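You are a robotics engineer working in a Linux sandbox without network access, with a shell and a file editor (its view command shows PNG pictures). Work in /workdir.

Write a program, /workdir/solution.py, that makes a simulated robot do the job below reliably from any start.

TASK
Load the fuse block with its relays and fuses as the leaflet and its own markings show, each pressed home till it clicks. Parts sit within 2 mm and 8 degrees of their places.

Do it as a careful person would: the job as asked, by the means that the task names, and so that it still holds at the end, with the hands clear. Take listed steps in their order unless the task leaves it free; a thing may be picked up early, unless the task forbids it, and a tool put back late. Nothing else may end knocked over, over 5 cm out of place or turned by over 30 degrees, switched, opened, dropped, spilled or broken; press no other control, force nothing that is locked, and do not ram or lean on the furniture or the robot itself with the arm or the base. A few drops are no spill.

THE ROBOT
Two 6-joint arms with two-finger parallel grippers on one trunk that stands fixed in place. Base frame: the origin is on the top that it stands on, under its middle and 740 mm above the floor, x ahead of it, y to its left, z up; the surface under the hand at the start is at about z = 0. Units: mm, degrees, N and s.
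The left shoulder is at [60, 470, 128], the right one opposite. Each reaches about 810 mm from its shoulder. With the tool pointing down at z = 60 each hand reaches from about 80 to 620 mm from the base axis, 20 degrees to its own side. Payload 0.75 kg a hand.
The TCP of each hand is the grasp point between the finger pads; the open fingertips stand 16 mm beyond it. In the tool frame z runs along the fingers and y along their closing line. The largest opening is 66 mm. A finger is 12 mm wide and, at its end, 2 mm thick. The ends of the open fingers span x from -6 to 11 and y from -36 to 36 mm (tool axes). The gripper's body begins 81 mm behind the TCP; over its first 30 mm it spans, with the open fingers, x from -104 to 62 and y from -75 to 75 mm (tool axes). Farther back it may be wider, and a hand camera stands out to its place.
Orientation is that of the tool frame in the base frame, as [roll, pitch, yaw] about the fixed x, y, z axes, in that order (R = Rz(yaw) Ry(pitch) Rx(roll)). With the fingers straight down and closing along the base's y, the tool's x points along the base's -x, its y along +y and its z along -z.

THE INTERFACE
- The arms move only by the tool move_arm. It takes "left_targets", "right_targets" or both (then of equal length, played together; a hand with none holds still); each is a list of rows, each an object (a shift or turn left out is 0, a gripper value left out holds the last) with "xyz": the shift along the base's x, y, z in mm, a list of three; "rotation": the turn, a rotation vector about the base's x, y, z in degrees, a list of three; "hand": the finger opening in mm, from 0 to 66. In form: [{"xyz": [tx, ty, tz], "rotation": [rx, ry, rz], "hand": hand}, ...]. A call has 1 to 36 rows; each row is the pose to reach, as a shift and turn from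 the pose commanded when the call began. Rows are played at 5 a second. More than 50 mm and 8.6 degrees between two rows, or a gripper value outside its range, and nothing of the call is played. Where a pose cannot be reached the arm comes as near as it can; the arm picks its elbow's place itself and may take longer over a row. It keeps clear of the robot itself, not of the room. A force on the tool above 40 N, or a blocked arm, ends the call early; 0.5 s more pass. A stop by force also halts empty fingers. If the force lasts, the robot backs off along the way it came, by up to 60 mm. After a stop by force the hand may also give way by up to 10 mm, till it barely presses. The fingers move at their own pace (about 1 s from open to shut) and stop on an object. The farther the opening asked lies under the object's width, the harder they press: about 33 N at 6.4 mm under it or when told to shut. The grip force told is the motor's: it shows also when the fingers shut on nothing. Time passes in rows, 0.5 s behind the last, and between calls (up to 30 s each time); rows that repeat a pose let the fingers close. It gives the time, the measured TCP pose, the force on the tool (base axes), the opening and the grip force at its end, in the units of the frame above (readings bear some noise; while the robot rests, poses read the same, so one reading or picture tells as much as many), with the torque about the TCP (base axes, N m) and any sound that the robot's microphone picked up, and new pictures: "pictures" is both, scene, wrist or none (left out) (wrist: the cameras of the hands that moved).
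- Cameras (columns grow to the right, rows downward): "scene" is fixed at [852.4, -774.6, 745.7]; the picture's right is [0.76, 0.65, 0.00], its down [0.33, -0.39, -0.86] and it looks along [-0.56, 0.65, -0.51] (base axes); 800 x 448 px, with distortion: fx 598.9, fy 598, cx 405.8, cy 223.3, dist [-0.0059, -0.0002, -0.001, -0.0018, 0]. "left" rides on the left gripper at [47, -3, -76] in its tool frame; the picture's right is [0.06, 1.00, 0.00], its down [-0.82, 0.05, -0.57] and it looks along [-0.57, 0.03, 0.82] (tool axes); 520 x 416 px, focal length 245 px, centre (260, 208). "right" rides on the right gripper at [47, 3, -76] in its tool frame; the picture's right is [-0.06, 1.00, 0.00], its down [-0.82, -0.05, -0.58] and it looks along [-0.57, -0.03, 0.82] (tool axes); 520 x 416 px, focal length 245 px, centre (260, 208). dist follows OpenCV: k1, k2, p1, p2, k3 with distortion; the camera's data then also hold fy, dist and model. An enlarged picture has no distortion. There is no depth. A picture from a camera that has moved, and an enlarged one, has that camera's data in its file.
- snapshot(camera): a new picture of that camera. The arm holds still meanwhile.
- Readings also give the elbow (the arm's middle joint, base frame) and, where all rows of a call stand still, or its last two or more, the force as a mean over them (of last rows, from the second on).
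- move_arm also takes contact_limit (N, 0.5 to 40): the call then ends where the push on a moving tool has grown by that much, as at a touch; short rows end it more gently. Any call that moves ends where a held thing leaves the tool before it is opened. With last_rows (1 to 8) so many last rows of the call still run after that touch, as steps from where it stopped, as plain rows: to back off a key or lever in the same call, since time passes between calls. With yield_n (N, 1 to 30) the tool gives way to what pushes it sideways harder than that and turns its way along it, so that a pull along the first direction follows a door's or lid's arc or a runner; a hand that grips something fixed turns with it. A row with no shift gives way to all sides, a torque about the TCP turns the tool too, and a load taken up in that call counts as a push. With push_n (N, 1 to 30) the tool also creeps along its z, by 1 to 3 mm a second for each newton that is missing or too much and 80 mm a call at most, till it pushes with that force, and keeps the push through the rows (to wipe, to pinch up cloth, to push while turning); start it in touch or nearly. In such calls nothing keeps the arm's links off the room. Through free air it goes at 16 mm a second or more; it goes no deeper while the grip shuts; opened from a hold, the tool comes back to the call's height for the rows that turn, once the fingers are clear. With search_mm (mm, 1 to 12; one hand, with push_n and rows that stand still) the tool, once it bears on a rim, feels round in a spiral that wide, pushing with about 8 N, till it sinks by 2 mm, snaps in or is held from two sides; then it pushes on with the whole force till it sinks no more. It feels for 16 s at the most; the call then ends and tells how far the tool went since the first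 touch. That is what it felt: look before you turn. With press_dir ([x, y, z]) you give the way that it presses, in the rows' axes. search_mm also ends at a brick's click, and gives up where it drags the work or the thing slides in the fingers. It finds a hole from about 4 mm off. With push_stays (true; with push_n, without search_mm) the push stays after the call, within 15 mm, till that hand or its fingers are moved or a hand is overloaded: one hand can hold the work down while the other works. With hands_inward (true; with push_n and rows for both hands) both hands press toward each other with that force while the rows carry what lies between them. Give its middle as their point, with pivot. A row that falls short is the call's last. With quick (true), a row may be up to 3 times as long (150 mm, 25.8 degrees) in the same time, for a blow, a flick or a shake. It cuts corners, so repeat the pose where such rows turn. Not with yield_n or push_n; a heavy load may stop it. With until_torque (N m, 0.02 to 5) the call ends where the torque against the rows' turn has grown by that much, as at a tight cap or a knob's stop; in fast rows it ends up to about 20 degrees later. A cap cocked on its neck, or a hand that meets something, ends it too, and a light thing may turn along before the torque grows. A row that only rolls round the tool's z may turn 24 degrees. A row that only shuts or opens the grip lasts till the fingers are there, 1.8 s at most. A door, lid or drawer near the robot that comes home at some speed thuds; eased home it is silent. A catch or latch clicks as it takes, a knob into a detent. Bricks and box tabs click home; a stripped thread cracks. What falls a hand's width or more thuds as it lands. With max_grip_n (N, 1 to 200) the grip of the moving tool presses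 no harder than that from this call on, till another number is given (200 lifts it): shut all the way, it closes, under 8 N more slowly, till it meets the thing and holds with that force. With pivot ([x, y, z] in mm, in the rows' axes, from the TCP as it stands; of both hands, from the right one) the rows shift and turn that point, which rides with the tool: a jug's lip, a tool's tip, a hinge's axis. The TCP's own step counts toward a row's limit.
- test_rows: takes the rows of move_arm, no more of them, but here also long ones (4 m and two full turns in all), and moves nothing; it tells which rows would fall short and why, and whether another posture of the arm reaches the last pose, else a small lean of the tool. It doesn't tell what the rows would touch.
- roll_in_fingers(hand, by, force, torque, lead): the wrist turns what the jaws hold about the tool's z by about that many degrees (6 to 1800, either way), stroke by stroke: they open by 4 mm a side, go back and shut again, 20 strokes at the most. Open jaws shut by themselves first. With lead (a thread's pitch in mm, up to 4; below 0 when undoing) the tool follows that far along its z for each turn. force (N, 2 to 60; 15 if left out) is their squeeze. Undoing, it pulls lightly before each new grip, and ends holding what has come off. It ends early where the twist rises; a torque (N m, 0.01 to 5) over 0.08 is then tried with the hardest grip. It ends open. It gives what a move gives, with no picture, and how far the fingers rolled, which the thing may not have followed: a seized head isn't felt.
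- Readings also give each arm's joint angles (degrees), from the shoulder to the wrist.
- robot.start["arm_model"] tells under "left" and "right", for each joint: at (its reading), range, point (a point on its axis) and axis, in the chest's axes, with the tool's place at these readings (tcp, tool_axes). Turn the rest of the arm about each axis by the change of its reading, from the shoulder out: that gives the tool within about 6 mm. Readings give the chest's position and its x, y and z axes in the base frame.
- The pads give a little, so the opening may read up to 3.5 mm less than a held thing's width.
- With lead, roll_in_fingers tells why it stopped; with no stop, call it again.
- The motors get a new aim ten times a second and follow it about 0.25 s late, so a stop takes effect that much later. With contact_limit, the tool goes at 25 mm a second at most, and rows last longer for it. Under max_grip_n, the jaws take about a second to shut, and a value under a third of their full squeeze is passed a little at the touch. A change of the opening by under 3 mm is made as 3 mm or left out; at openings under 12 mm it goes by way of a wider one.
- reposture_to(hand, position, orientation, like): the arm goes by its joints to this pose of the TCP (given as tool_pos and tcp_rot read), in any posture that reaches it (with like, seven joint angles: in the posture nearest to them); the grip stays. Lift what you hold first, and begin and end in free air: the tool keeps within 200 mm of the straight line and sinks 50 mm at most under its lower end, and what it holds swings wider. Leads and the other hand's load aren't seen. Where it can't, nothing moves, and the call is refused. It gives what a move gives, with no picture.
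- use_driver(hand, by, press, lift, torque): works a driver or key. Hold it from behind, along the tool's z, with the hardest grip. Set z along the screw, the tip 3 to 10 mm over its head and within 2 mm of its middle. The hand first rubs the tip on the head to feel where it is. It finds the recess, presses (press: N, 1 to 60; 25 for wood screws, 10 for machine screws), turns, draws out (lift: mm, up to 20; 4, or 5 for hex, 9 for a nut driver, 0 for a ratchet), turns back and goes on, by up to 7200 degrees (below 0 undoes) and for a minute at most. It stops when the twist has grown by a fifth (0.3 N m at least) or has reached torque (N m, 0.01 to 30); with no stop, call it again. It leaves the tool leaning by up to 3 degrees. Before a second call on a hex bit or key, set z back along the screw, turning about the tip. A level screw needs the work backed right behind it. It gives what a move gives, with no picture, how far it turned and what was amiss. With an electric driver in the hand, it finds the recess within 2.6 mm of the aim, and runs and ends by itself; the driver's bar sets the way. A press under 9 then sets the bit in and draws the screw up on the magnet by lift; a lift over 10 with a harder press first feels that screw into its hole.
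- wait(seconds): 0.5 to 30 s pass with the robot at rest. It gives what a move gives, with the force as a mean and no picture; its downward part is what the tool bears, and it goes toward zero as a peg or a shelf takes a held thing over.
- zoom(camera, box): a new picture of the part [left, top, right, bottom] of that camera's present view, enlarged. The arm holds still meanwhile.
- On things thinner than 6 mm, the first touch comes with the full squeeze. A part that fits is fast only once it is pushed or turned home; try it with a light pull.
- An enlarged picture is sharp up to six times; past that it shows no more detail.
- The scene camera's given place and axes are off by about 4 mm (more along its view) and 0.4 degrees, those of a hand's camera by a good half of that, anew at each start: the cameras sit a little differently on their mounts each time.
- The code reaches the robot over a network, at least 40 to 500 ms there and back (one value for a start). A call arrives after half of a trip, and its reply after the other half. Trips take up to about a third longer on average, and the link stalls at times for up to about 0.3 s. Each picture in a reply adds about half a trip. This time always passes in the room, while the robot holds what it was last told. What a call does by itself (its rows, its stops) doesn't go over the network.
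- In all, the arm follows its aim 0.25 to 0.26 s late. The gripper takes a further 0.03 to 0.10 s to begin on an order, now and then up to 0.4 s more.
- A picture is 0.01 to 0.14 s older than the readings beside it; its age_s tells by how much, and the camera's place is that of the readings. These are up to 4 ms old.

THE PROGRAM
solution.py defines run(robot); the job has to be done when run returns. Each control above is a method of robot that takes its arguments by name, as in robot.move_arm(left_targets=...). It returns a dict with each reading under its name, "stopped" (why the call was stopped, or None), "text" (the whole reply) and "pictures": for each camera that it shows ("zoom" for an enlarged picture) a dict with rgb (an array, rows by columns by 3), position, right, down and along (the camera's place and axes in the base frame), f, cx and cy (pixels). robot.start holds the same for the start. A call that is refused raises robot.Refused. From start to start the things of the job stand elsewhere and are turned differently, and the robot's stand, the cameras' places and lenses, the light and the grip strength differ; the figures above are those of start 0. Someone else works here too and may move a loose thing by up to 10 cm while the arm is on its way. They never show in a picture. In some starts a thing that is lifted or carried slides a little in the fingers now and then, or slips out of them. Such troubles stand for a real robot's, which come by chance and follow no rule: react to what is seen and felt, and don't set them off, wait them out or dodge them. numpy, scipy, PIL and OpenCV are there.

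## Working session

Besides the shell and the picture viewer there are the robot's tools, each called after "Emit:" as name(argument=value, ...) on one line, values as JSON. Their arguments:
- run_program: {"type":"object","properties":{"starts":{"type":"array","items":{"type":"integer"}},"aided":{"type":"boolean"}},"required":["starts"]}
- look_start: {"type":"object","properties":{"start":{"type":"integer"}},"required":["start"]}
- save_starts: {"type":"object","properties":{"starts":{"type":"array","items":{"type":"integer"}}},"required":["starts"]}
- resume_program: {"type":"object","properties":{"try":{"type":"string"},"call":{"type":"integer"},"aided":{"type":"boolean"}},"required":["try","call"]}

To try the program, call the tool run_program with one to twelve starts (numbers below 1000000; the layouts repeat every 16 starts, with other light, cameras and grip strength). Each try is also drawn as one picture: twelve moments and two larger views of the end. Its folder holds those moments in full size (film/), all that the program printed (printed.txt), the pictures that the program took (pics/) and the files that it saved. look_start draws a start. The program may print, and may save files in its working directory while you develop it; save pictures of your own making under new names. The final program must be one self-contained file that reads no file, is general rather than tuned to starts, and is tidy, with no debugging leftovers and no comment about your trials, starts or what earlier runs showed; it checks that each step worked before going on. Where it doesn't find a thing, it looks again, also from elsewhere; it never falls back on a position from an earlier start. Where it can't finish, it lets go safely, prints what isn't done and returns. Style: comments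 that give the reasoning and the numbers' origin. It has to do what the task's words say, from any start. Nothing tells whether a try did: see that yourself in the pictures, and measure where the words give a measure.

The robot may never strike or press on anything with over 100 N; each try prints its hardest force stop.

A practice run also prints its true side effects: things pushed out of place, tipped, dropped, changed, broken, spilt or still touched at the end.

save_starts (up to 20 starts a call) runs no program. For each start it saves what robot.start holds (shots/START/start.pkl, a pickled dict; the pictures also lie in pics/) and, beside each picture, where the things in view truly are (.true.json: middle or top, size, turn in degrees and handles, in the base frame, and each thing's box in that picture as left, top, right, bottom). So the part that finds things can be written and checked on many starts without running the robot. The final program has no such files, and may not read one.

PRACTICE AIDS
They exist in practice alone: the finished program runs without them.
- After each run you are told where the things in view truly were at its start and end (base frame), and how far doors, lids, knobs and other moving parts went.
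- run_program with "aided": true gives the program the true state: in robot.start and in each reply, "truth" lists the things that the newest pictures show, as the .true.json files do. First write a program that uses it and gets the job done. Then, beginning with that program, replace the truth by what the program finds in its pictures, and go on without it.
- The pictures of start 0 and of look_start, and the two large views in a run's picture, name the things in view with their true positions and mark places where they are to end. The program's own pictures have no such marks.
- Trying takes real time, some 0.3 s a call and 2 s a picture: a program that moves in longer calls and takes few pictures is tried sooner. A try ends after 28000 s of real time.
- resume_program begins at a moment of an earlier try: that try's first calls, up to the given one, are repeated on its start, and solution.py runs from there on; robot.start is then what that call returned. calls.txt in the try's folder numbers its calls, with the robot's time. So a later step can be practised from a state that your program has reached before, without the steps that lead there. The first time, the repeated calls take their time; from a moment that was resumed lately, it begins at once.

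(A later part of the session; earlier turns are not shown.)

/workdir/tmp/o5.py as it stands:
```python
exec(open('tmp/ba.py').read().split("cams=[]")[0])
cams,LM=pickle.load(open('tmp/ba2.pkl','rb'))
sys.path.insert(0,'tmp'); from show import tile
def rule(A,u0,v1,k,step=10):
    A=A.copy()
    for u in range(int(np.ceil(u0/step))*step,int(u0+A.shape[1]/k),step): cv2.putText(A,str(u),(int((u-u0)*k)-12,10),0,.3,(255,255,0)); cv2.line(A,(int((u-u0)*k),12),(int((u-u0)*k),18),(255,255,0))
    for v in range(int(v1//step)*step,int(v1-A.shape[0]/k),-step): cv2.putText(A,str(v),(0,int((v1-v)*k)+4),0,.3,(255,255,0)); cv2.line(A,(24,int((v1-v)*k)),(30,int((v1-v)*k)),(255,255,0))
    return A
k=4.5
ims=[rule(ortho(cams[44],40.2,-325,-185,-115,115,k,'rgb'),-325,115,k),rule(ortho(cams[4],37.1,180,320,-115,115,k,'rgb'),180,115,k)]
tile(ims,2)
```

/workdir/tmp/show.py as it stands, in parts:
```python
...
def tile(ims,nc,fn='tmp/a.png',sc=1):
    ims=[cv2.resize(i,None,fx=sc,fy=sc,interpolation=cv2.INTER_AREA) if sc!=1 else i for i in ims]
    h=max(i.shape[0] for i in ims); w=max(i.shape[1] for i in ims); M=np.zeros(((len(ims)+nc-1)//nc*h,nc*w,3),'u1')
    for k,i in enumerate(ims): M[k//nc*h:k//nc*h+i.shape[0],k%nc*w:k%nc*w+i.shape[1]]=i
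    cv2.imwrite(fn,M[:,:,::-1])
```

View /workdir/tmp/a.png

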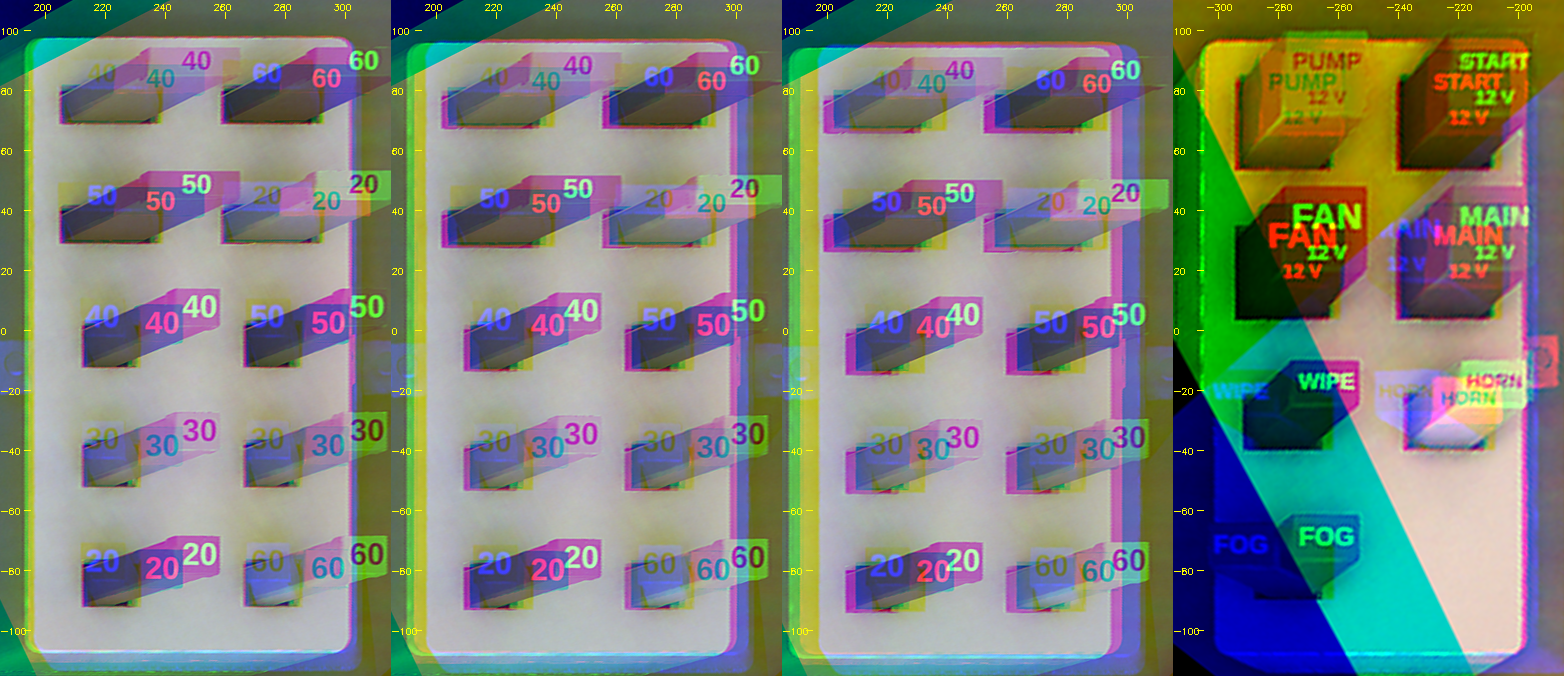

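```bash
cd /workdir && ls -la . dev tmp runs && cat dev/base0.py dev/kin.py dev/world.py
```

```text
.:
total 36
drwxr-xr-x  8 agent agent 4096 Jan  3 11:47 .
drwxr-xr-x 22 root  root  4096 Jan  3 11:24 ..
drwxr-xr-x  2 agent agent 4096 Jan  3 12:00 dev
drwxr-xr-x  2 agent agent 4096 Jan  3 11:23 pics
drwxr-xr-x 10 agent agent 4096 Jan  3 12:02 runs
drwxr-xr-x 18 agent agent 4096 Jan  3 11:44 shots
-rw-r--r--  1 agent agent 3608 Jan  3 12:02 solution.py
drwxr-xr-x  3 agent agent 4096 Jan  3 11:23 start0
drwxr-xr-x  2 agent agent 4096 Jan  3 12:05 tmp

dev:
total 32
drwxr-xr-x 2 agent agent 4096 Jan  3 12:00 .
drwxr-xr-x 8 agent agent 4096 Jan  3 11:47 ..
-rw-r--r-- 1 agent agent 2306 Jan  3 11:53 base0.py
-rw-r--r-- 1 agent agent 1182 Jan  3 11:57 kin.py
-rw-r--r-- 1 agent agent 1095 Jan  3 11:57 plot.py
-rw-r--r-- 1 agent agent 6598 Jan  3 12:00 vis0.py
-rw-r--r-- 1 agent agent 1404 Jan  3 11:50 world.py

runs:
total 40
drwxr-xr-x 10 agent agent 4096 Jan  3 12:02 .
drwxr-xr-x  8 agent agent 4096 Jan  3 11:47 ..
drwxr-xr-x  3 agent agent 4096 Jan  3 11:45 002_start1
drwxr-xr-x  4 agent agent 4096 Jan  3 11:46 003_start14
drwxr-xr-x  4 agent agent 4096 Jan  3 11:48 004_start14
drwxr-xr-x  4 agent agent 4096 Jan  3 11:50 005_start4
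drwxr-xr-x  4 agent agent 4096 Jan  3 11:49 005_start5
drwxr-xr-x  4 agent agent 4096 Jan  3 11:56 006_start2
drwxr-xr-x  4 agent agent 4096 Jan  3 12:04 007_start0
drwxr-xr-x  4 agent agent 4096 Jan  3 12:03 007_start7

tmp:
total 271216
drwxr-xr-x 2 agent agent     4096 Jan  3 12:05 .
drwxr-xr-x 8 agent agent     4096 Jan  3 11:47 ..
-rw-r--r-- 1 agent agent  1433887 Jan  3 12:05 a.png
-rw-r--r-- 1 agent agent     1691 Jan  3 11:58 an1.py
-rw-r--r-- 1 agent agent     1039 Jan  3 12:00 an2.py
-rw-r--r-- 1 agent agent     1590 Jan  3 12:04 an3.py
-rw-r--r-- 1 agent agent  1935727 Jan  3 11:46 b.png
-rw-r--r-- 1 agent agent     3434 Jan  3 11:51 ba.py
-rw-r--r-- 1 agent agent 84594957 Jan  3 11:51 ba0.pkl
-rw-r--r-- 1 agent agent 84601460 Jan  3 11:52 ba1.pkl
-rw-r--r-- 1 agent agent 84601494 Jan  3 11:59 ba2.pkl
-rw-r--r-- 1 agent agent     3318 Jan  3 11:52 ba2.py
-rw-r--r-- 1 agent agent 12014932 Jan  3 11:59 deck.npy
-rw-r--r-- 1 agent agent     4088 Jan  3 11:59 font.py
-rw-r--r-- 1 agent agent  2052198 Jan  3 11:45 m0.png
-rw-r--r-- 1 agent agent  2158528 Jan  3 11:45 m1.png
-rw-r--r-- 1 agent agent  2046281 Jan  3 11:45 m2.png
-rw-r--r-- 1 agent agent  2147787 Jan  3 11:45 m3.png
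-rw-r--r-- 1 agent agent      806 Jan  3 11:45 mont.py
-rw-r--r-- 1 agent agent     1183 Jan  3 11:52 o2.py
-rw-r--r-- 1 agent agent      274 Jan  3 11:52 o3.py
-rw-r--r-- 1 agent agent     1947 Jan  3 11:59 o4.py
-rw-r--r-- 1 agent agent      739 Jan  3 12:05 o5.py
-rw-r--r-- 1 agent agent     1582 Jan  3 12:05 o6.py
-rw-r--r-- 1 agent agent     7972 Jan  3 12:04 obs_0_left.pkl
-rw-r--r-- 1 agent agent     6766 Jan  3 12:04 obs_0_right.pkl
-rw-r--r-- 1 agent agent     8575 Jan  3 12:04 obs_7_left.pkl
-rw-r--r-- 1 agent agent     7972 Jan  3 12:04 obs_7_right.pkl
-rw-r--r-- 1 agent agent      735 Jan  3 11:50 ortho.py
-rw-r--r-- 1 agent agent     1339 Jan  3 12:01 reach.py
-rw-r--r-- 1 agent agent      349 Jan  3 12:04 s1.py
-rw-r--r-- 1 agent agent      407 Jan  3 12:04 show.py
-rw-r--r-- 1 agent agent      550 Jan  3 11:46 tile.py
import numpy as np, cv2, json, pickle, time, os
from scipy.spatial.transform import Rotation as Rot
np.set_printoptions(precision=2,suppress=True,linewidth=200)
LOG=[]
def save():
    pickle.dump(LOG,open('log.pkl','wb'))
def down(yaw,tilt=0):
    return Rot.from_euler('z',yaw,degrees=True)*Rot.from_euler('xyz',[180,0,180],degrees=True)*Rot.from_euler('y',tilt,degrees=True)
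class Arm:
    def __init__(s,robot,side):
        s.r=robot; s.side=side; s.last=robot.start
        s.cp=s.pos(); s.cR=s.rot()
    def pos(s): return np.array(s.last[s.side+'_tool_pos'])
    def rot(s): return Rot.from_euler('xyz',s.last[s.side+'_tcp_rot'],degrees=True)
    def rows(s,p,R,hand=None,step=40,hold=0):
        d=np.array(p,float)-s.cp; rv=(R*s.cR.inv()).as_rotvec(degrees=True)
        n=int(max(1,np.ceil(np.linalg.norm(d)/step),np.ceil(np.linalg.norm(rv)/8)))
        rows=[{'xyz':(d*k/n).tolist(),'rotation':(rv*k/n).tolist()} for k in list(range(1,n+1))+[n]*hold]
        if hand is not None:
            for r in rows: r['hand']=hand
        return rows
    def go(s,p,R=None,hand=None,step=40,hold=0,tag='',**kw):
        R=s.cR if R is None else R
        r=s.r.move_arm(**{s.side+'_targets':s.rows(p,R,hand,step,hold)},**kw)
        s.cp=np.array(p,float); s.cR=R; s.last=r
        LOG.append(dict(kind='move',tag=tag,side=s.side,cp=s.cp,cR=R.as_matrix(),r=r))
        if tag!='q': print(tag,s.side,'t',r['t'],'cmd',s.cp,'err',s.pos()-s.cp,(s.rot()*R.inv()).as_rotvec(degrees=True),'F',r[s.side+'_ft_force'],'gap',r[s.side+'_finger_gap'],r[s.side+'_grasp_force'],r['stopped'],[l for l in r['text'].split('\n') if not l.startswith(('left_','right_','chest','t:'))])
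        return r
    def snap(s,tag=''):
        r=s.r.snapshot(camera=s.side); LOG.append(dict(kind='snap',tag=tag,side=s.side,last={k:v for k,v in s.last.items() if k!='pictures'},r=r)); return r
    def zoom(s,box,tag=''):
        r=s.r.zoom(camera=s.side,box=box); LOG.append(dict(kind='zoom',tag=tag,side=s.side,last={k:v for k,v in s.last.items() if k!='pictures'},r=r)); return r
def frame(robot):
    T={t['name']:t for t in robot.start['truth']}
    t=T['black cube relay']; a=np.radians(t['yaw'])
    u=np.array([np.cos(a),np.sin(a),0]); v=np.array([-u[1],u[0],0])
    o=np.array([*t['centre'][:2],0.])
    return o,u,v,t['yaw']
import numpy as np
from scipy.spatial.transform import Rotation as Rot
J6=[0,1,3,4,5,6]
class Kin:
    def __init__(s,start,side):
        m=start['arm_model'][side]; A=np.array(start['chest axes']).T; c=np.array(start['chest position'])
        s.at=np.radians(m['at'])[J6]; s.pt=np.array(m['point'])[J6]@A.T+c; ax=np.array(m['axis'])[J6]@A.T; s.ax=ax/np.linalg.norm(ax,axis=1)[:,None]
        s.tcp=A@m['tcp']+c; s.R=Rot.from_matrix(A@np.array(m['tool_axes']).T).as_matrix(); s.rng=np.radians(m['range'])[J6]
    def fk(s,q):
        R=np.eye(3); t=np.zeros(3); P=[];A=[]
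        for i in range(6):
            P.append(R@s.pt[i]+t); A.append(R@s.ax[i]); Ri=Rot.from_rotvec(s.ax[i]*(q[i]-s.at[i])).as_matrix()
            t=t+R@(s.pt[i]-Ri@s.pt[i]); R=R@Ri
        p=R@s.tcp+t; A=np.array(A); return p,R@s.R,np.vstack([np.cross(A,p-np.array(P)).T,A.T])
    def ik(s,p,R,q):
        q=np.array(q,float)
        for _ in range(40):
            a,B,J=s.fk(q); e=np.r_[p-a,Rot.from_matrix(R@B.T).as_rotvec()*200]; J[3:]*=200
            if abs(e).max()<1e-3: break
            d=np.linalg.solve(J.T@J+np.eye(6)*1,J.T@e); q+=d*min(1,.3/abs(d).max())
        return q,np.linalg.norm(e)
import json,numpy as np
# tray layout in a frame at the black cube relay (u along text, v text-up), fitted over 16 starts
def truth(s): return json.load(open(f'/workdir/shots/{s}/pics/000_scene.true.json'))['things']
def fit2(A,B):
    ca,cb=A.mean(0),B.mean(0); H=(A-ca).T@(B-cb); a=np.arctan2(H[0,1]-H[1,0],H[0,0]+H[1,1])
    R=np.array([[np.cos(a),-np.sin(a)],[np.sin(a),np.cos(a)]]); return a,cb-R@ca,R
def layout():
    obs=[]
    for s in range(16):
        T=truth(s); o=np.array(T[0]['centre'][:2]); a=np.radians(T[0]['yaw']); R=np.array([[np.cos(a),-np.sin(a)],[np.sin(a),np.cos(a)]])
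        d={}
        for t in T:
            q=R.T@(np.array(t['centre'][:2])-o); n=t['name']
            if n.startswith('pink'): n+=' 2' if q[0]>528 else ' 1'
            d[n]=(np.array(t['centre'][:2]),q)
        obs.append(d)
    names=sorted({n for d in obs for n in d}); M={n:np.mean([d[n][1] for d in obs if n in d],0) for n in names}
    for it in range(10):
        acc={n:[] for n in names}; P=[]
        for d in obs:
            a,t,R=fit2(np.array([M[n] for n in d]),np.array([d[n][0] for n in d])); P.append((a,t))
            for n in d: acc[n].append(R.T@(d[n][0]-t))
        M={n:np.mean(acc[n],0) for n in names}
    return M,P
if __name__=='__main__':
    M,P=layout()
    for n,m in M.items(): print(n,m.round(2))
    for s,(a,t) in enumerate(P): print(s,np.degrees(a).round(2),t.round(1))
```

```bash
cd /workdir && cat dev/vis0.py && cat tmp/show.py tmp/tile.py dev/plot.py && cat solution.py | tail -80
```

```text
import numpy as np, cv2
from scipy.spatial.transform import Rotation as Rot
DECK=34.0
GLYPHS = {
    'F': '2,1.5 2,18 12.5,18; 2,9 12.5,9',
    'A': '1.5,1.5 9,19 16.5,1.5; 5,6.5 13,6.5',
    'N': '2,1.5 2.5,18.5 15,1 15,18',
    'P': '2,1.5 2,18 10.5,18 14,16 14,11.5 11,9 1.5,8.5',
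    'U': '2,18 2,5 4.5,2.5 9,1.5 13,2.5 15,5.5 15,18',
    'M': '1.5,1.5 3,18.5 10,2 17,18.5 18.5,1.5',
    'I': '2,1.5 2,18',
    'S': '14.5,16 11,18 6,18 3,16 3.5,11.5 15,8 15.5,4 13,1.5 6,0.5 2,3.5',
    'T': '2,18 15,18; 8.5,18 8.5,1.5',
    'R': '2,1.5 2,18 11,18 14.5,16 15,12 11.5,9 2,9; 10,9 15,1.5',
    'H': '2.5,1.5 2.5,18; 14.5,1.5 14.5,18; 1.5,10 15.5,10',
    'O': '8.5,18 4,16 2,10 4,3.5 9.5,1.5 16,3.5 18,10 16,16 11,18 8.5,18',
    'G': '16.5,15.5 13,18 8,18 3.5,16 2,10.5 3.5,4 7.5,1.5 13,2 17.5,3.5 17.5,9 12,9',
    'W': '2.5,18 7.5,1 13.5,18.5 19.5,1 24.5,18',
    'E': '14,18 2.5,18 2,2 15,2; 2,10 13.5,10',
    '0': '5,18 3,16 2,8.5 3.5,3 7,1.5 10.5,3 12,9 11,16 9,18 5,18',
    '2': '2.5,16 5.5,18 9.5,18 11.5,15.5 11,12 3,4.5 1.5,2 12.5,2',
    '3': '2,16 6,18.5 11,17 11.5,13 6.5,10 12,7.5 11.5,2.5 5,1.5 1.5,4.5',
    '4': '11.5,1.5 11,18.5 1.5,6 14.5,5.5',
    '5': '11,18 3,18 2.5,10 8.5,11.5 12.5,9 11.5,3 6,1.5 2,4',
    '6': '11,17 6.5,18.5 3.5,16.5 2,10 3.5,3 8,1.5 12,3.5 12,9.5 8.5,11.5 2.5,10',
}
WORDS={'FAN':(7.4,(-9.99,-4.27,3.62)),'PUMP':(6.58,(-12.92,-6.77,0.01,7.79)),'MAIN':(7.43,(-12.94,-4.35,3.51,6.33)),'START':(5.7,(-13.34,-7.97,-3.2,2.91,8.42)),
'HORN':(6.72,(-13.15,-6.77,.75,7.26)),'FOG':(7.5,(-10.67,-4.7,3.45)),'WIPE':(7.54,(-13.71,-2.89,-.06,6.87)),'40':(7.48,(-6.02,.15))}
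NUMBER=(7.48,(-5.62,.15))
LABELS=[('FAN',-93,27.07),('PUMP',-31,27.07),('MAIN',31,27.07),('START',93,27.15),('HORN',-96,-17.65),('FOG',-48,-17.65),('WIPE',0,-17.65),('50',50,-14.4),('40',98,-14.4),('60',50,-62.38),('20',98,-62.38)]+[(n,-104+24*i,-63.87) for i,n in enumerate('30 40 20 50 60 30'.split())]
def pose(R=np.eye(3),p=(0,0,0)):
    T=np.eye(4); T[:3,:3]=R; T[:3,3]=p; return T
def inv(T): return pose(T[:3,:3].T,-T[:3,:3].T@T[:3,3])
def apply(T,X): return np.asarray(X,float)@T[:3,:3].T+T[:3,3]
def expm(x): return pose(Rot.from_rotvec(x[3:]).as_matrix(),x[:3])
def logm(T): return np.r_[T[:3,3],Rot.from_matrix(T[:3,:3]).as_rotvec()]
class View:
    def __init__(s,p):
        s.rgb=p['rgb']; s.grey=cv2.cvtColor(s.rgb,cv2.COLOR_RGB2GRAY).astype('f4'); s.f=p['f']; s.c=np.array([p['cx'],p['cy']])
        s.T=pose(Rot.from_matrix(np.array([p['right'],p['down'],p['along']]).T).as_matrix(),p['position'])
    def project(s,Xc): return Xc[...,:2]/np.maximum(Xc[...,2:],1)*s.f+s.c
    def plan(s,T,centre,half,k,img=None):
        u=centre[0]+np.arange(-round(half[0]*k),round(half[0]*k)+1)/k; v=centre[1]+np.arange(-round(half[1]*k),round(half[1]*k)+1)/k
        U,V=np.meshgrid(u,v); q=s.project(apply(T,np.dstack([U,V,U*0+centre[2]]))).astype('f4')
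        return cv2.remap(s.grey if img is None else img,q[...,0],q[...,1],cv2.INTER_LINEAR)
    def sees(s,Xc,m=1):
        q=s.project(Xc); h,w=s.grey.shape; return (q[...,0]>m)&(q[...,1]>m)&(q[...,0]<w-1-m)&(q[...,1]<h-1-m)&(Xc[...,2]>10)
def lettering(labels,centre,half,k):
    n=[2*round(h*k)+1 for h in half]; S=5; im=np.zeros((n[1]*S,n[0]*S),'u1')
    for text,u,v in labels:
        h,xs=WORDS.get(text,NUMBER)
        for ch,x in zip(text,xs):
            for st in GLYPHS[ch].split(';'):
                P=np.array([p.split(',') for p in st.split()],float)*h/20+[u+x-centre[0],v-h/2-centre[1]]
                P=(P*k+np.array(n)/2)*S-.5
                cv2.polylines(im,[np.round(P*16).astype('i4')],False,255,max(1,round(h/5*k*S)-1),cv2.LINE_AA,4)
    return cv2.resize(im.astype('f4'),n,interpolation=cv2.INTER_AREA)
K=4
def make_marks():
    out=[]
    for lab in LABELS:
        text,u,v=lab; h,xs=WORDS.get(text,NUMBER); end=-xs[0]
        spans=[(xs[0],end)] if len(text)==2 else [(xs[0],xs[2]),(xs[1 if len(text)==3 else 2],end)]
        for a,b in spans:
            c=np.array([u+(a+b)/2,v,DECK]); half=np.array([(b-a)/2+.6,h/2+1])
            out.append((c,half,cv2.GaussianBlur(lettering([lab],c,half,K),(0,0),.3*K)))
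    return out
MARKS=make_marks()
def peak(R):
    _,s,_,(x,y)=cv2.minMaxLoc(R)
    if x in(0,R.shape[1]-1) or y in(0,R.shape[0]-1): return 0,np.zeros(2)
    d=lambda a,b:.5*(a-b)/min(a-2*s+b,-1e-9)
    return s,np.array([x+d(R[y,x-1],R[y,x+1]),y+d(R[y-1,x],R[y+1,x])])-(np.array(R.shape[::-1])-1)/2
def match(view,T,reach,thr=.8):
    X=[];q=[];S=[]
    for c,half,tpl in MARKS:
        if not view.sees(apply(T,c+np.array([[a*half[0],b*half[1],0] for a in(-1,1) for b in(-1,1)]))).all(): continue
        I=view.plan(T,c,(np.round(half*K)+round(reach*K))/K,K); s,d=peak(cv2.matchTemplate(I,tpl,cv2.TM_CCOEFF_NORMED))
        if s>thr: X.append(c); q.append(view.project(apply(T,c+[*d/K,0]))); S.append(s)
    return np.array(X).reshape(-1,3),np.array(q).reshape(-1,2),np.array(S)
def solve(view,T,X,q,T0,sig,noise):
    for _ in range(6):
        Xc=apply(T,X); z=Xc[:,2:]; e=(q-view.project(Xc))*z/view.f
        D=np.stack([np.c_[z*0+1,z*0,-Xc[:,:1]/z],np.c_[z*0,z*0+1,-Xc[:,1:2]/z]],1)@T[:3,:3]
        J=np.concatenate([D,np.cross(X[:,None],D)],2)
        r=np.linalg.norm(e,axis=1); w=1/noise/np.sqrt(1+(r/(2*noise))**2)
        A=(J*w[:,None,None]).reshape(-1,6); b=(e*w[:,None]).ravel()
        # prior about the camera
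        E=T@inv(T0); x0=logm(E); Rm=T[:3,:3]; t=T[:3,3]; sk=np.cross(np.eye(3),t)
        Ad=np.block([[Rm,sk@Rm],[np.zeros((3,3)),Rm]])
        A=np.vstack([A,Ad/sig[:,None]]); b=np.r_[b,-x0/sig]
        T=T@expm(np.linalg.lstsq(A,b,rcond=None)[0])
    return T,r
def coarse(view,T,reach=35):
    k=1.5; tpl=cv2.GaussianBlur(lettering(LABELS,(0,-18),(115,52),k),(0,0),1.0*k); best=(0,T)
    g=view.grey; g=np.clip(np.min(view.rgb,2).astype('f4')-np.median(g)*.0,0,255); g=cv2.morphologyEx(g,cv2.MORPH_TOPHAT,np.ones((9,9)))
    C=inv(T)[:3,3]
    for dz in (-16,-8,0,8,16):
        for a in (-4,-2,0,2,4):
            T1=T@pose(p=C)@pose(Rot.from_euler('z',a,degrees=True).as_matrix())@pose(p=-C+[0,0,dz])
            I=cv2.GaussianBlur(view.plan(T1,(0,-18,DECK),(115+reach,52+reach),k,g),(0,0),1.0*k)
            s,d=peak(cv2.matchTemplate(I,tpl,cv2.TM_CCOEFF_NORMED))
            if s>best[0]: best=(s,T1@pose(p=[*d/k,0]))
    return best
def register(view,T,reaches=(6,3,1.5,1),sig=(15,15,15,.08,.08,.08)):
    T0=T; sig=np.array(sig)
    for reach in reaches:
        X,q,S=match(view,T,reach,.65 if reach>2 else .85)
        if len(X)<2: return None
        T,r=solve(view,T,X,q,T0,sig,max(.05,reach/8-.1))
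    return T,len(X),np.median(r),np.median(S)
import sys,pickle,cv2,numpy as np
def tile(ims,nc,fn='tmp/a.png',sc=1):
    ims=[cv2.resize(i,None,fx=sc,fy=sc,interpolation=cv2.INTER_AREA) if sc!=1 else i for i in ims]
    h=max(i.shape[0] for i in ims); w=max(i.shape[1] for i in ims); M=np.zeros(((len(ims)+nc-1)//nc*h,nc*w,3),'u1')
    for k,i in enumerate(ims): M[k//nc*h:k//nc*h+i.shape[0],k%nc*w:k%nc*w+i.shape[1]]=i
    cv2.imwrite(fn,M[:,:,::-1])
import sys,cv2,numpy as np
out=sys.argv[1]; nc=int(sys.argv[2]); sc=float(sys.argv[3]); fs=sys.argv[4:]
ims=[cv2.imread(f) for f in fs]
ims=[cv2.resize(i,None,fx=sc,fy=sc,interpolation=cv2.INTER_AREA if sc<1 else cv2.INTER_CUBIC) for i in ims]
h=max(i.shape[0] for i in ims); w=max(i.shape[1] for i in ims)
nr=(len(ims)+nc-1)//nc
M=np.zeros((nr*h,nc*w,3),np.uint8)
for k,i in enumerate(ims):
    y,x=k//nc*h,k%nc*w
    M[y:y+i.shape[0],x:x+i.shape[1]]=i
    cv2.putText(M,fs[k].split('/')[-1][:-4],(x+3,y+14),0,0.45,(0,255,255),1)
cv2.imwrite(out,M)
import numpy as np,cv2
COL=[(200,0,0),(0,140,0),(0,0,220),(0,160,200),(160,0,160),(0,0,0)]
def plot(series,w=500,h=260,title='',line=True):
    im=np.full((h,w,3),255,'u1'); X=np.concatenate([np.asarray(s[0],float) for s in series]); Y=np.concatenate([np.asarray(s[1],float) for s in series])
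    x0,x1,y0,y1=X.min(),X.max()+1e-9,Y.min(),Y.max()+1e-9
    f=lambda x,y:(int(45+(x-x0)/(x1-x0)*(w-55)),int(h-20-(y-y0)/(y1-y0)*(h-40)))
    for t in np.linspace(0,1,5):
        y=y0+t*(y1-y0); x=x0+t*(x1-x0)
        cv2.line(im,f(x0,y),f(x1,y),(225,)*3); cv2.putText(im,f'{y:.2f}',(0,f(x0,y)[1]+4),0,.35,(0,0,0)); cv2.putText(im,f'{x:.1f}',(f(x,y0)[0]-20,h-4),0,.35,(0,0,0))
    for k,s in enumerate(series):
        P=[f(a,b) for a,b in zip(s[0],s[1])]
        if line: cv2.polylines(im,[np.array(P)],False,COL[k%6],1,cv2.LINE_AA)
        for p in P: cv2.circle(im,p,2 if not line else 1,COL[k%6],-1)
    cv2.putText(im,title,(50,13),0,.45,(0,0,0)); return im
def grid(ims,n,fn):
    ims=ims+[ims[0]*0]*(-len(ims)%n); cv2.imwrite(fn,np.vstack([np.hstack(ims[i:i+n]) for i in range(0,len(ims),n)]))
import numpy as np, cv2, json, pickle, time, os
from scipy.spatial.transform import Rotation as Rot
np.set_printoptions(precision=2,suppress=True,linewidth=200)
LOG=[]
def save():
    pickle.dump(LOG,open('log.pkl','wb'))
def down(yaw,tilt=0):
    return Rot.from_euler('z',yaw,degrees=True)*Rot.from_euler('xyz',[180,0,180],degrees=True)*Rot.from_euler('y',tilt,degrees=True)
class Arm:
    def __init__(s,robot,side):
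        s.r=robot; s.side=side; s.last=robot.start
        s.cp=s.pos(); s.cR=s.rot()
    def pos(s): return np.array(s.last[s.side+'_tool_pos'])
    def rot(s): return Rot.from_euler('xyz',s.last[s.side+'_tcp_rot'],degrees=True)
    def rows(s,p,R,hand=None,step=40,hold=0):
        d=np.array(p,float)-s.cp; rv=(R*s.cR.inv()).as_rotvec(degrees=True)
        n=int(max(1,np.ceil(np.linalg.norm(d)/step),np.ceil(np.linalg.norm(rv)/8)))
        rows=[{'xyz':(d*k/n).tolist(),'rotation':(rv*k/n).tolist()} for k in list(range(1,n+1))+[n]*hold]
        if hand is not None:
            for r in rows: r['hand']=hand
        return rows
    def go(s,p,R=None,hand=None,step=40,hold=0,tag='',**kw):
        R=s.cR if R is None else R
        r=s.r.move_arm(**{s.side+'_targets':s.rows(p,R,hand,step,hold)},**kw)
        s.cp=np.array(p,float); s.cR=R; s.last=r
        LOG.append(dict(kind='move',tag=tag,side=s.side,cp=s.cp,cR=R.as_matrix(),r=r))
        if tag!='q': print(tag,s.side,'t',r['t'],'cmd',s.cp,'err',s.pos()-s.cp,(s.rot()*R.inv()).as_rotvec(degrees=True),'F',r[s.side+'_ft_force'],'gap',r[s.side+'_finger_gap'],r[s.side+'_grasp_force'],r['stopped'],[l for l in r['text'].split('\n') if not l.startswith(('left_','right_','chest','t:'))])
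        return r
    def snap(s,tag=''):
        r=s.r.snapshot(camera=s.side); LOG.append(dict(kind='snap',tag=tag,side=s.side,last={k:v for k,v in s.last.items() if k!='pictures'},r=r)); return r
    def zoom(s,box,tag=''):
        r=s.r.zoom(camera=s.side,box=box); LOG.append(dict(kind='zoom',tag=tag,side=s.side,last={k:v for k,v in s.last.items() if k!='pictures'},r=r)); return r
def frame(robot):
    T={t['name']:t for t in robot.start['truth']}
    t=T['black cube relay']; a=np.radians(t['yaw'])
    u=np.array([np.cos(a),np.sin(a),0]); v=np.array([-u[1],u[0],0])
    o=np.array([*t['centre'][:2],0.])
    return o,u,v,t['yaw']
def run(robot):
    o,u,v,yaw=frame(robot)
    c=o+277*u-25*v
    LOG.append(dict(kind='start',r=robot.start))
    L,R=Arm(robot,'left'),Arm(robot,'right')
    y0=(yaw+90+90)%180-90
    park={'left':[300,380,230],'right':[300,-380,230]}
    for A in (L,R): A.go([A.cp[0],A.cp[1]*1.0+(60 if A is L else -60),230],tag='q'); A.go(park[A.side],tag='q')
    rng=np.random.default_rng(1)
    for A,sg in ((L,1),(R,-1)):
        sh=np.array([60,470*sg,128.])
        def ok(p,Rm): return np.linalg.norm(p-200*Rm.as_matrix()[:,2]-sh)<580
        uu=u*np.sign(u[1])*sg
        A.go(A.cp,down(y0-90*sg),tag='q')
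        tray=c+250*uu
        for dv,du,z,th in ((50,0,130,0),(-50,0,130,0),(0,27,75,0),(50,-27,75,20),(-40,-27,90,35)):
            p=tray+dv*v+du*uu+[0,0,z]; Rm=down(y0-90*sg,-th)
            if ok(p,Rm): A.go(p,Rm,hold=1,hand=44,tag='tray'); A.snap('tray')
        A.go(A.cp+[0,0,60],tag='q')
        n=0
        for k in range(200):
            p=c+rng.uniform(-100,110)*uu+rng.uniform(-50,50)*v+[0,0,rng.uniform(90,150)]; Rm=down(y0-90*sg+rng.uniform(-8,8),-rng.uniform(0,42))
            if ok(p,Rm):
                A.go(p,Rm,hold=1,tag='q'); A.snap('block'); n+=1
                if n==14: break
        A.go(A.cp+uu*60+[0,0,50],tag='q'); A.go(park[A.side],down(y0-90*sg),tag='q')
    save()
```

View /workdir/start0/pics/000_scene.png

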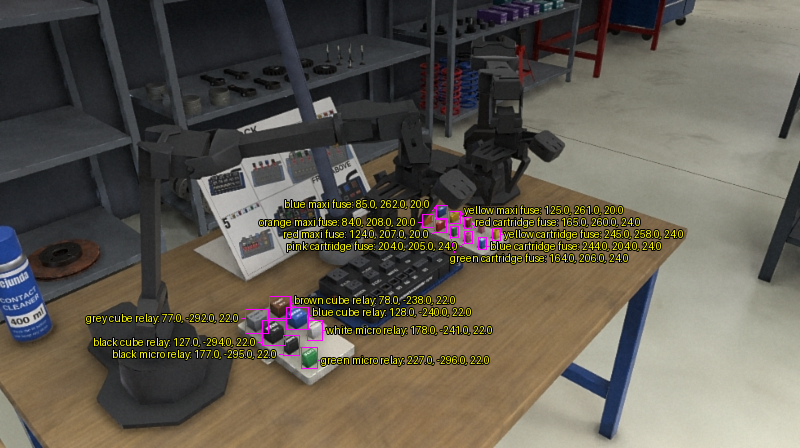

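```bash
cd /workdir && ls runs/007_start0/pics | head -60; cat tmp/o6.py; cat tmp/an3.py; cat > tmp/s2.py <<'E'
import sys; sys.path[:0]=['dev','tmp']
from show import *
L=pickle.load(open('runs/007_start0/log.pkl','rb'))
ims=[e['r']['pictures'][e['side']]['rgb'] for e in L if e['kind']=='snap' and e['tag']=='tray']
print(len(ims)); tile(ims[:9],3)
E
python tmp/s2.py
```

```text
000_left.json
000_left.png
000_right.json
000_right.png
000_scene.json
000_scene.png
009_left.json
009_left.png
011_left.json
011_left.png
013_left.json
013_left.png
016_left.json
016_left.png
018_left.json
018_left.png
022_left.json
022_left.png
024_left.json
024_left.png
026_left.json
026_left.png
029_left.json
029_left.png
031_left.json
031_left.png
033_left.json
033_left.png
036_left.json
036_left.png
038_left.json
038_left.png
040_left.json
040_left.png
043_left.json
043_left.png
045_left.json
045_left.png
047_left.json
047_left.png
050_left.json
050_left.png
052_left.json
052_left.png
059_right.json
059_right.png
061_right.json
061_right.png
063_right.json
063_right.png
066_right.json
066_right.png
068_right.json
068_right.png
072_right.json
072_right.png
074_right.json
074_right.png
076_right.json
076_right.png
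exec(open('tmp/o5.py').read().split("k=4.5")[0])
from vis0 import lettering,peak,WORDS,NUMBER
import vis0
k=3
ims=[]
for z in (19,21,23):
    A=np.dstack([(lambda a:np.clip(a/np.percentile(a,80)*180,0,255))(ortho(cams[i],z,185,315,-115,110,k)) for i in (4,20,45)]).astype('u1'); ims.append(rule(A,185,110,k,20))
A=np.dstack([(lambda a:np.clip(a/np.percentile(a,80)*180,0,255))(ortho(cams[i],21,-315,-185,-115,110,k)) for i in (0,16,41)]).astype('u1'); ims.append(rule(A,-315,110,k,20))
tile(ims,4)
TXT={'black cube':'FAN','grey cube':'PUMP','blue cube':'MAIN','brown cube':'START','white micro':'HORN','green micro':'FOG','black micro':'WIPE','red maxi':'50','orange maxi':'40','blue maxi':'60','yellow maxi':'20','pink cartridge':'30','green cartridge':'40','blue cartridge':'20','red cartridge':'50','yellow cartridge':'60'}
tops={'cube':(40.2,(14,14)),'micro':(40.2,(11.5,7.75)),'maxi':(36.1,(14.6,4.5)),'cartridge':(37.1,(7,6))}
for n,m in M.items():
    z,h=tops[n.split()[1]]; t=TXT[' '.join(n.split()[:2])]; c=np.round(m)-[277,20]; out=[]
    for i in ((3,44) if m[0]<100 else (4,45)):
        I=ortho(cams[i],z,c[0]-18,c[0]+18,c[1]-16,c[1]+16,8)[::-1].copy(); best=(0,)
        for s in np.arange(.6,1.2,.005):
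            H,xs=WORDS.get(t,NUMBER); hf=np.array([-xs[0]+1.2,H/2+1])
            T=cv2.GaussianBlur(lettering([(t,0,0)],(0,0),hf,8*s),(0,0),1.5)
            for sg in (1,-1):
                sc,d=peak(sg*cv2.matchTemplate(I,T,cv2.TM_CCOEFF_NORMED))
                if sc>best[0]: best=(round(sc,2),sg,round(s,3),d/8)
        out.append(best)
    print(n,t,*out)
import sys; sys.path.insert(0,'dev')
from plot import *; from kin import *; from vis0 import *; import world,pickle,time
from scipy.optimize import least_squares
np.set_printoptions(precision=2,suppress=True,linewidth=200)
M,P=world.layout()
def blockT(s,off=(277,-25)):
    a,t=P[s]; return pose(Rot.from_euler('z',a).as_matrix(),[*t,0])@pose(p=[*off,0])
for s in (7,0):
  L=pickle.load(open(f'runs/007_start{s}/log.pkl','rb')); B=blockT(s)
  for side in ('left','right'):
    Km=Kin(L[0]['r'],side); obs=[]; E=None
    for l in L:
        if l['kind']!='snap' or l['side']!=side or l['tag']!='block': continue
        V=View(l['r']['pictures'][side]); 
        T0=inv(V.T)@B if E is None else E@inv(V.T)@B
        sc,T=coarse(V,T0); r=register(V,T)
        if r is None or r[1]<4 or r[2]>.12:
            r=register(V,T0,(10,6,3,1.5,1))
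        if r is None or r[1]<4 or r[2]>.12: print('fail',sc,r and r[1:]); continue
        T=r[0]; E=T@inv(inv(V.T)@B)
        Tt=pose(Rot.from_euler('xyz',l['last'][side+'_tcp_rot'],degrees=True).as_matrix(),l['last'][side+'_tool_pos'])
        q=Km.ik(Tt[:3,3],Tt[:3,:3],np.radians(l['last'][side+'_joint angles'])[J6])[0]
        obs.append((q,Tt,inv(Tt)@V.T,B@inv(T),r[1:]))
    m0=obs[0][2]; print(s,side,logm(m0)[:3],np.std([o[2][:3,3] for o in obs],0))
    for q,Tt,m,C,r in obs:
        true=C@inv(m0); dq=Km.ik(true[:3,3],true[:3,:3],q)[0]-q
        print(np.degrees(q).round(),true[:3,3]-Tt[:3,3],Rot.from_matrix(true[:3,:3]@Tt[:3,:3].T).as_rotvec(degrees=True),np.degrees(dq),r[0])
    pickle.dump(obs,open(f'tmp/obs_{s}_{side}.pkl','wb'))
10
```

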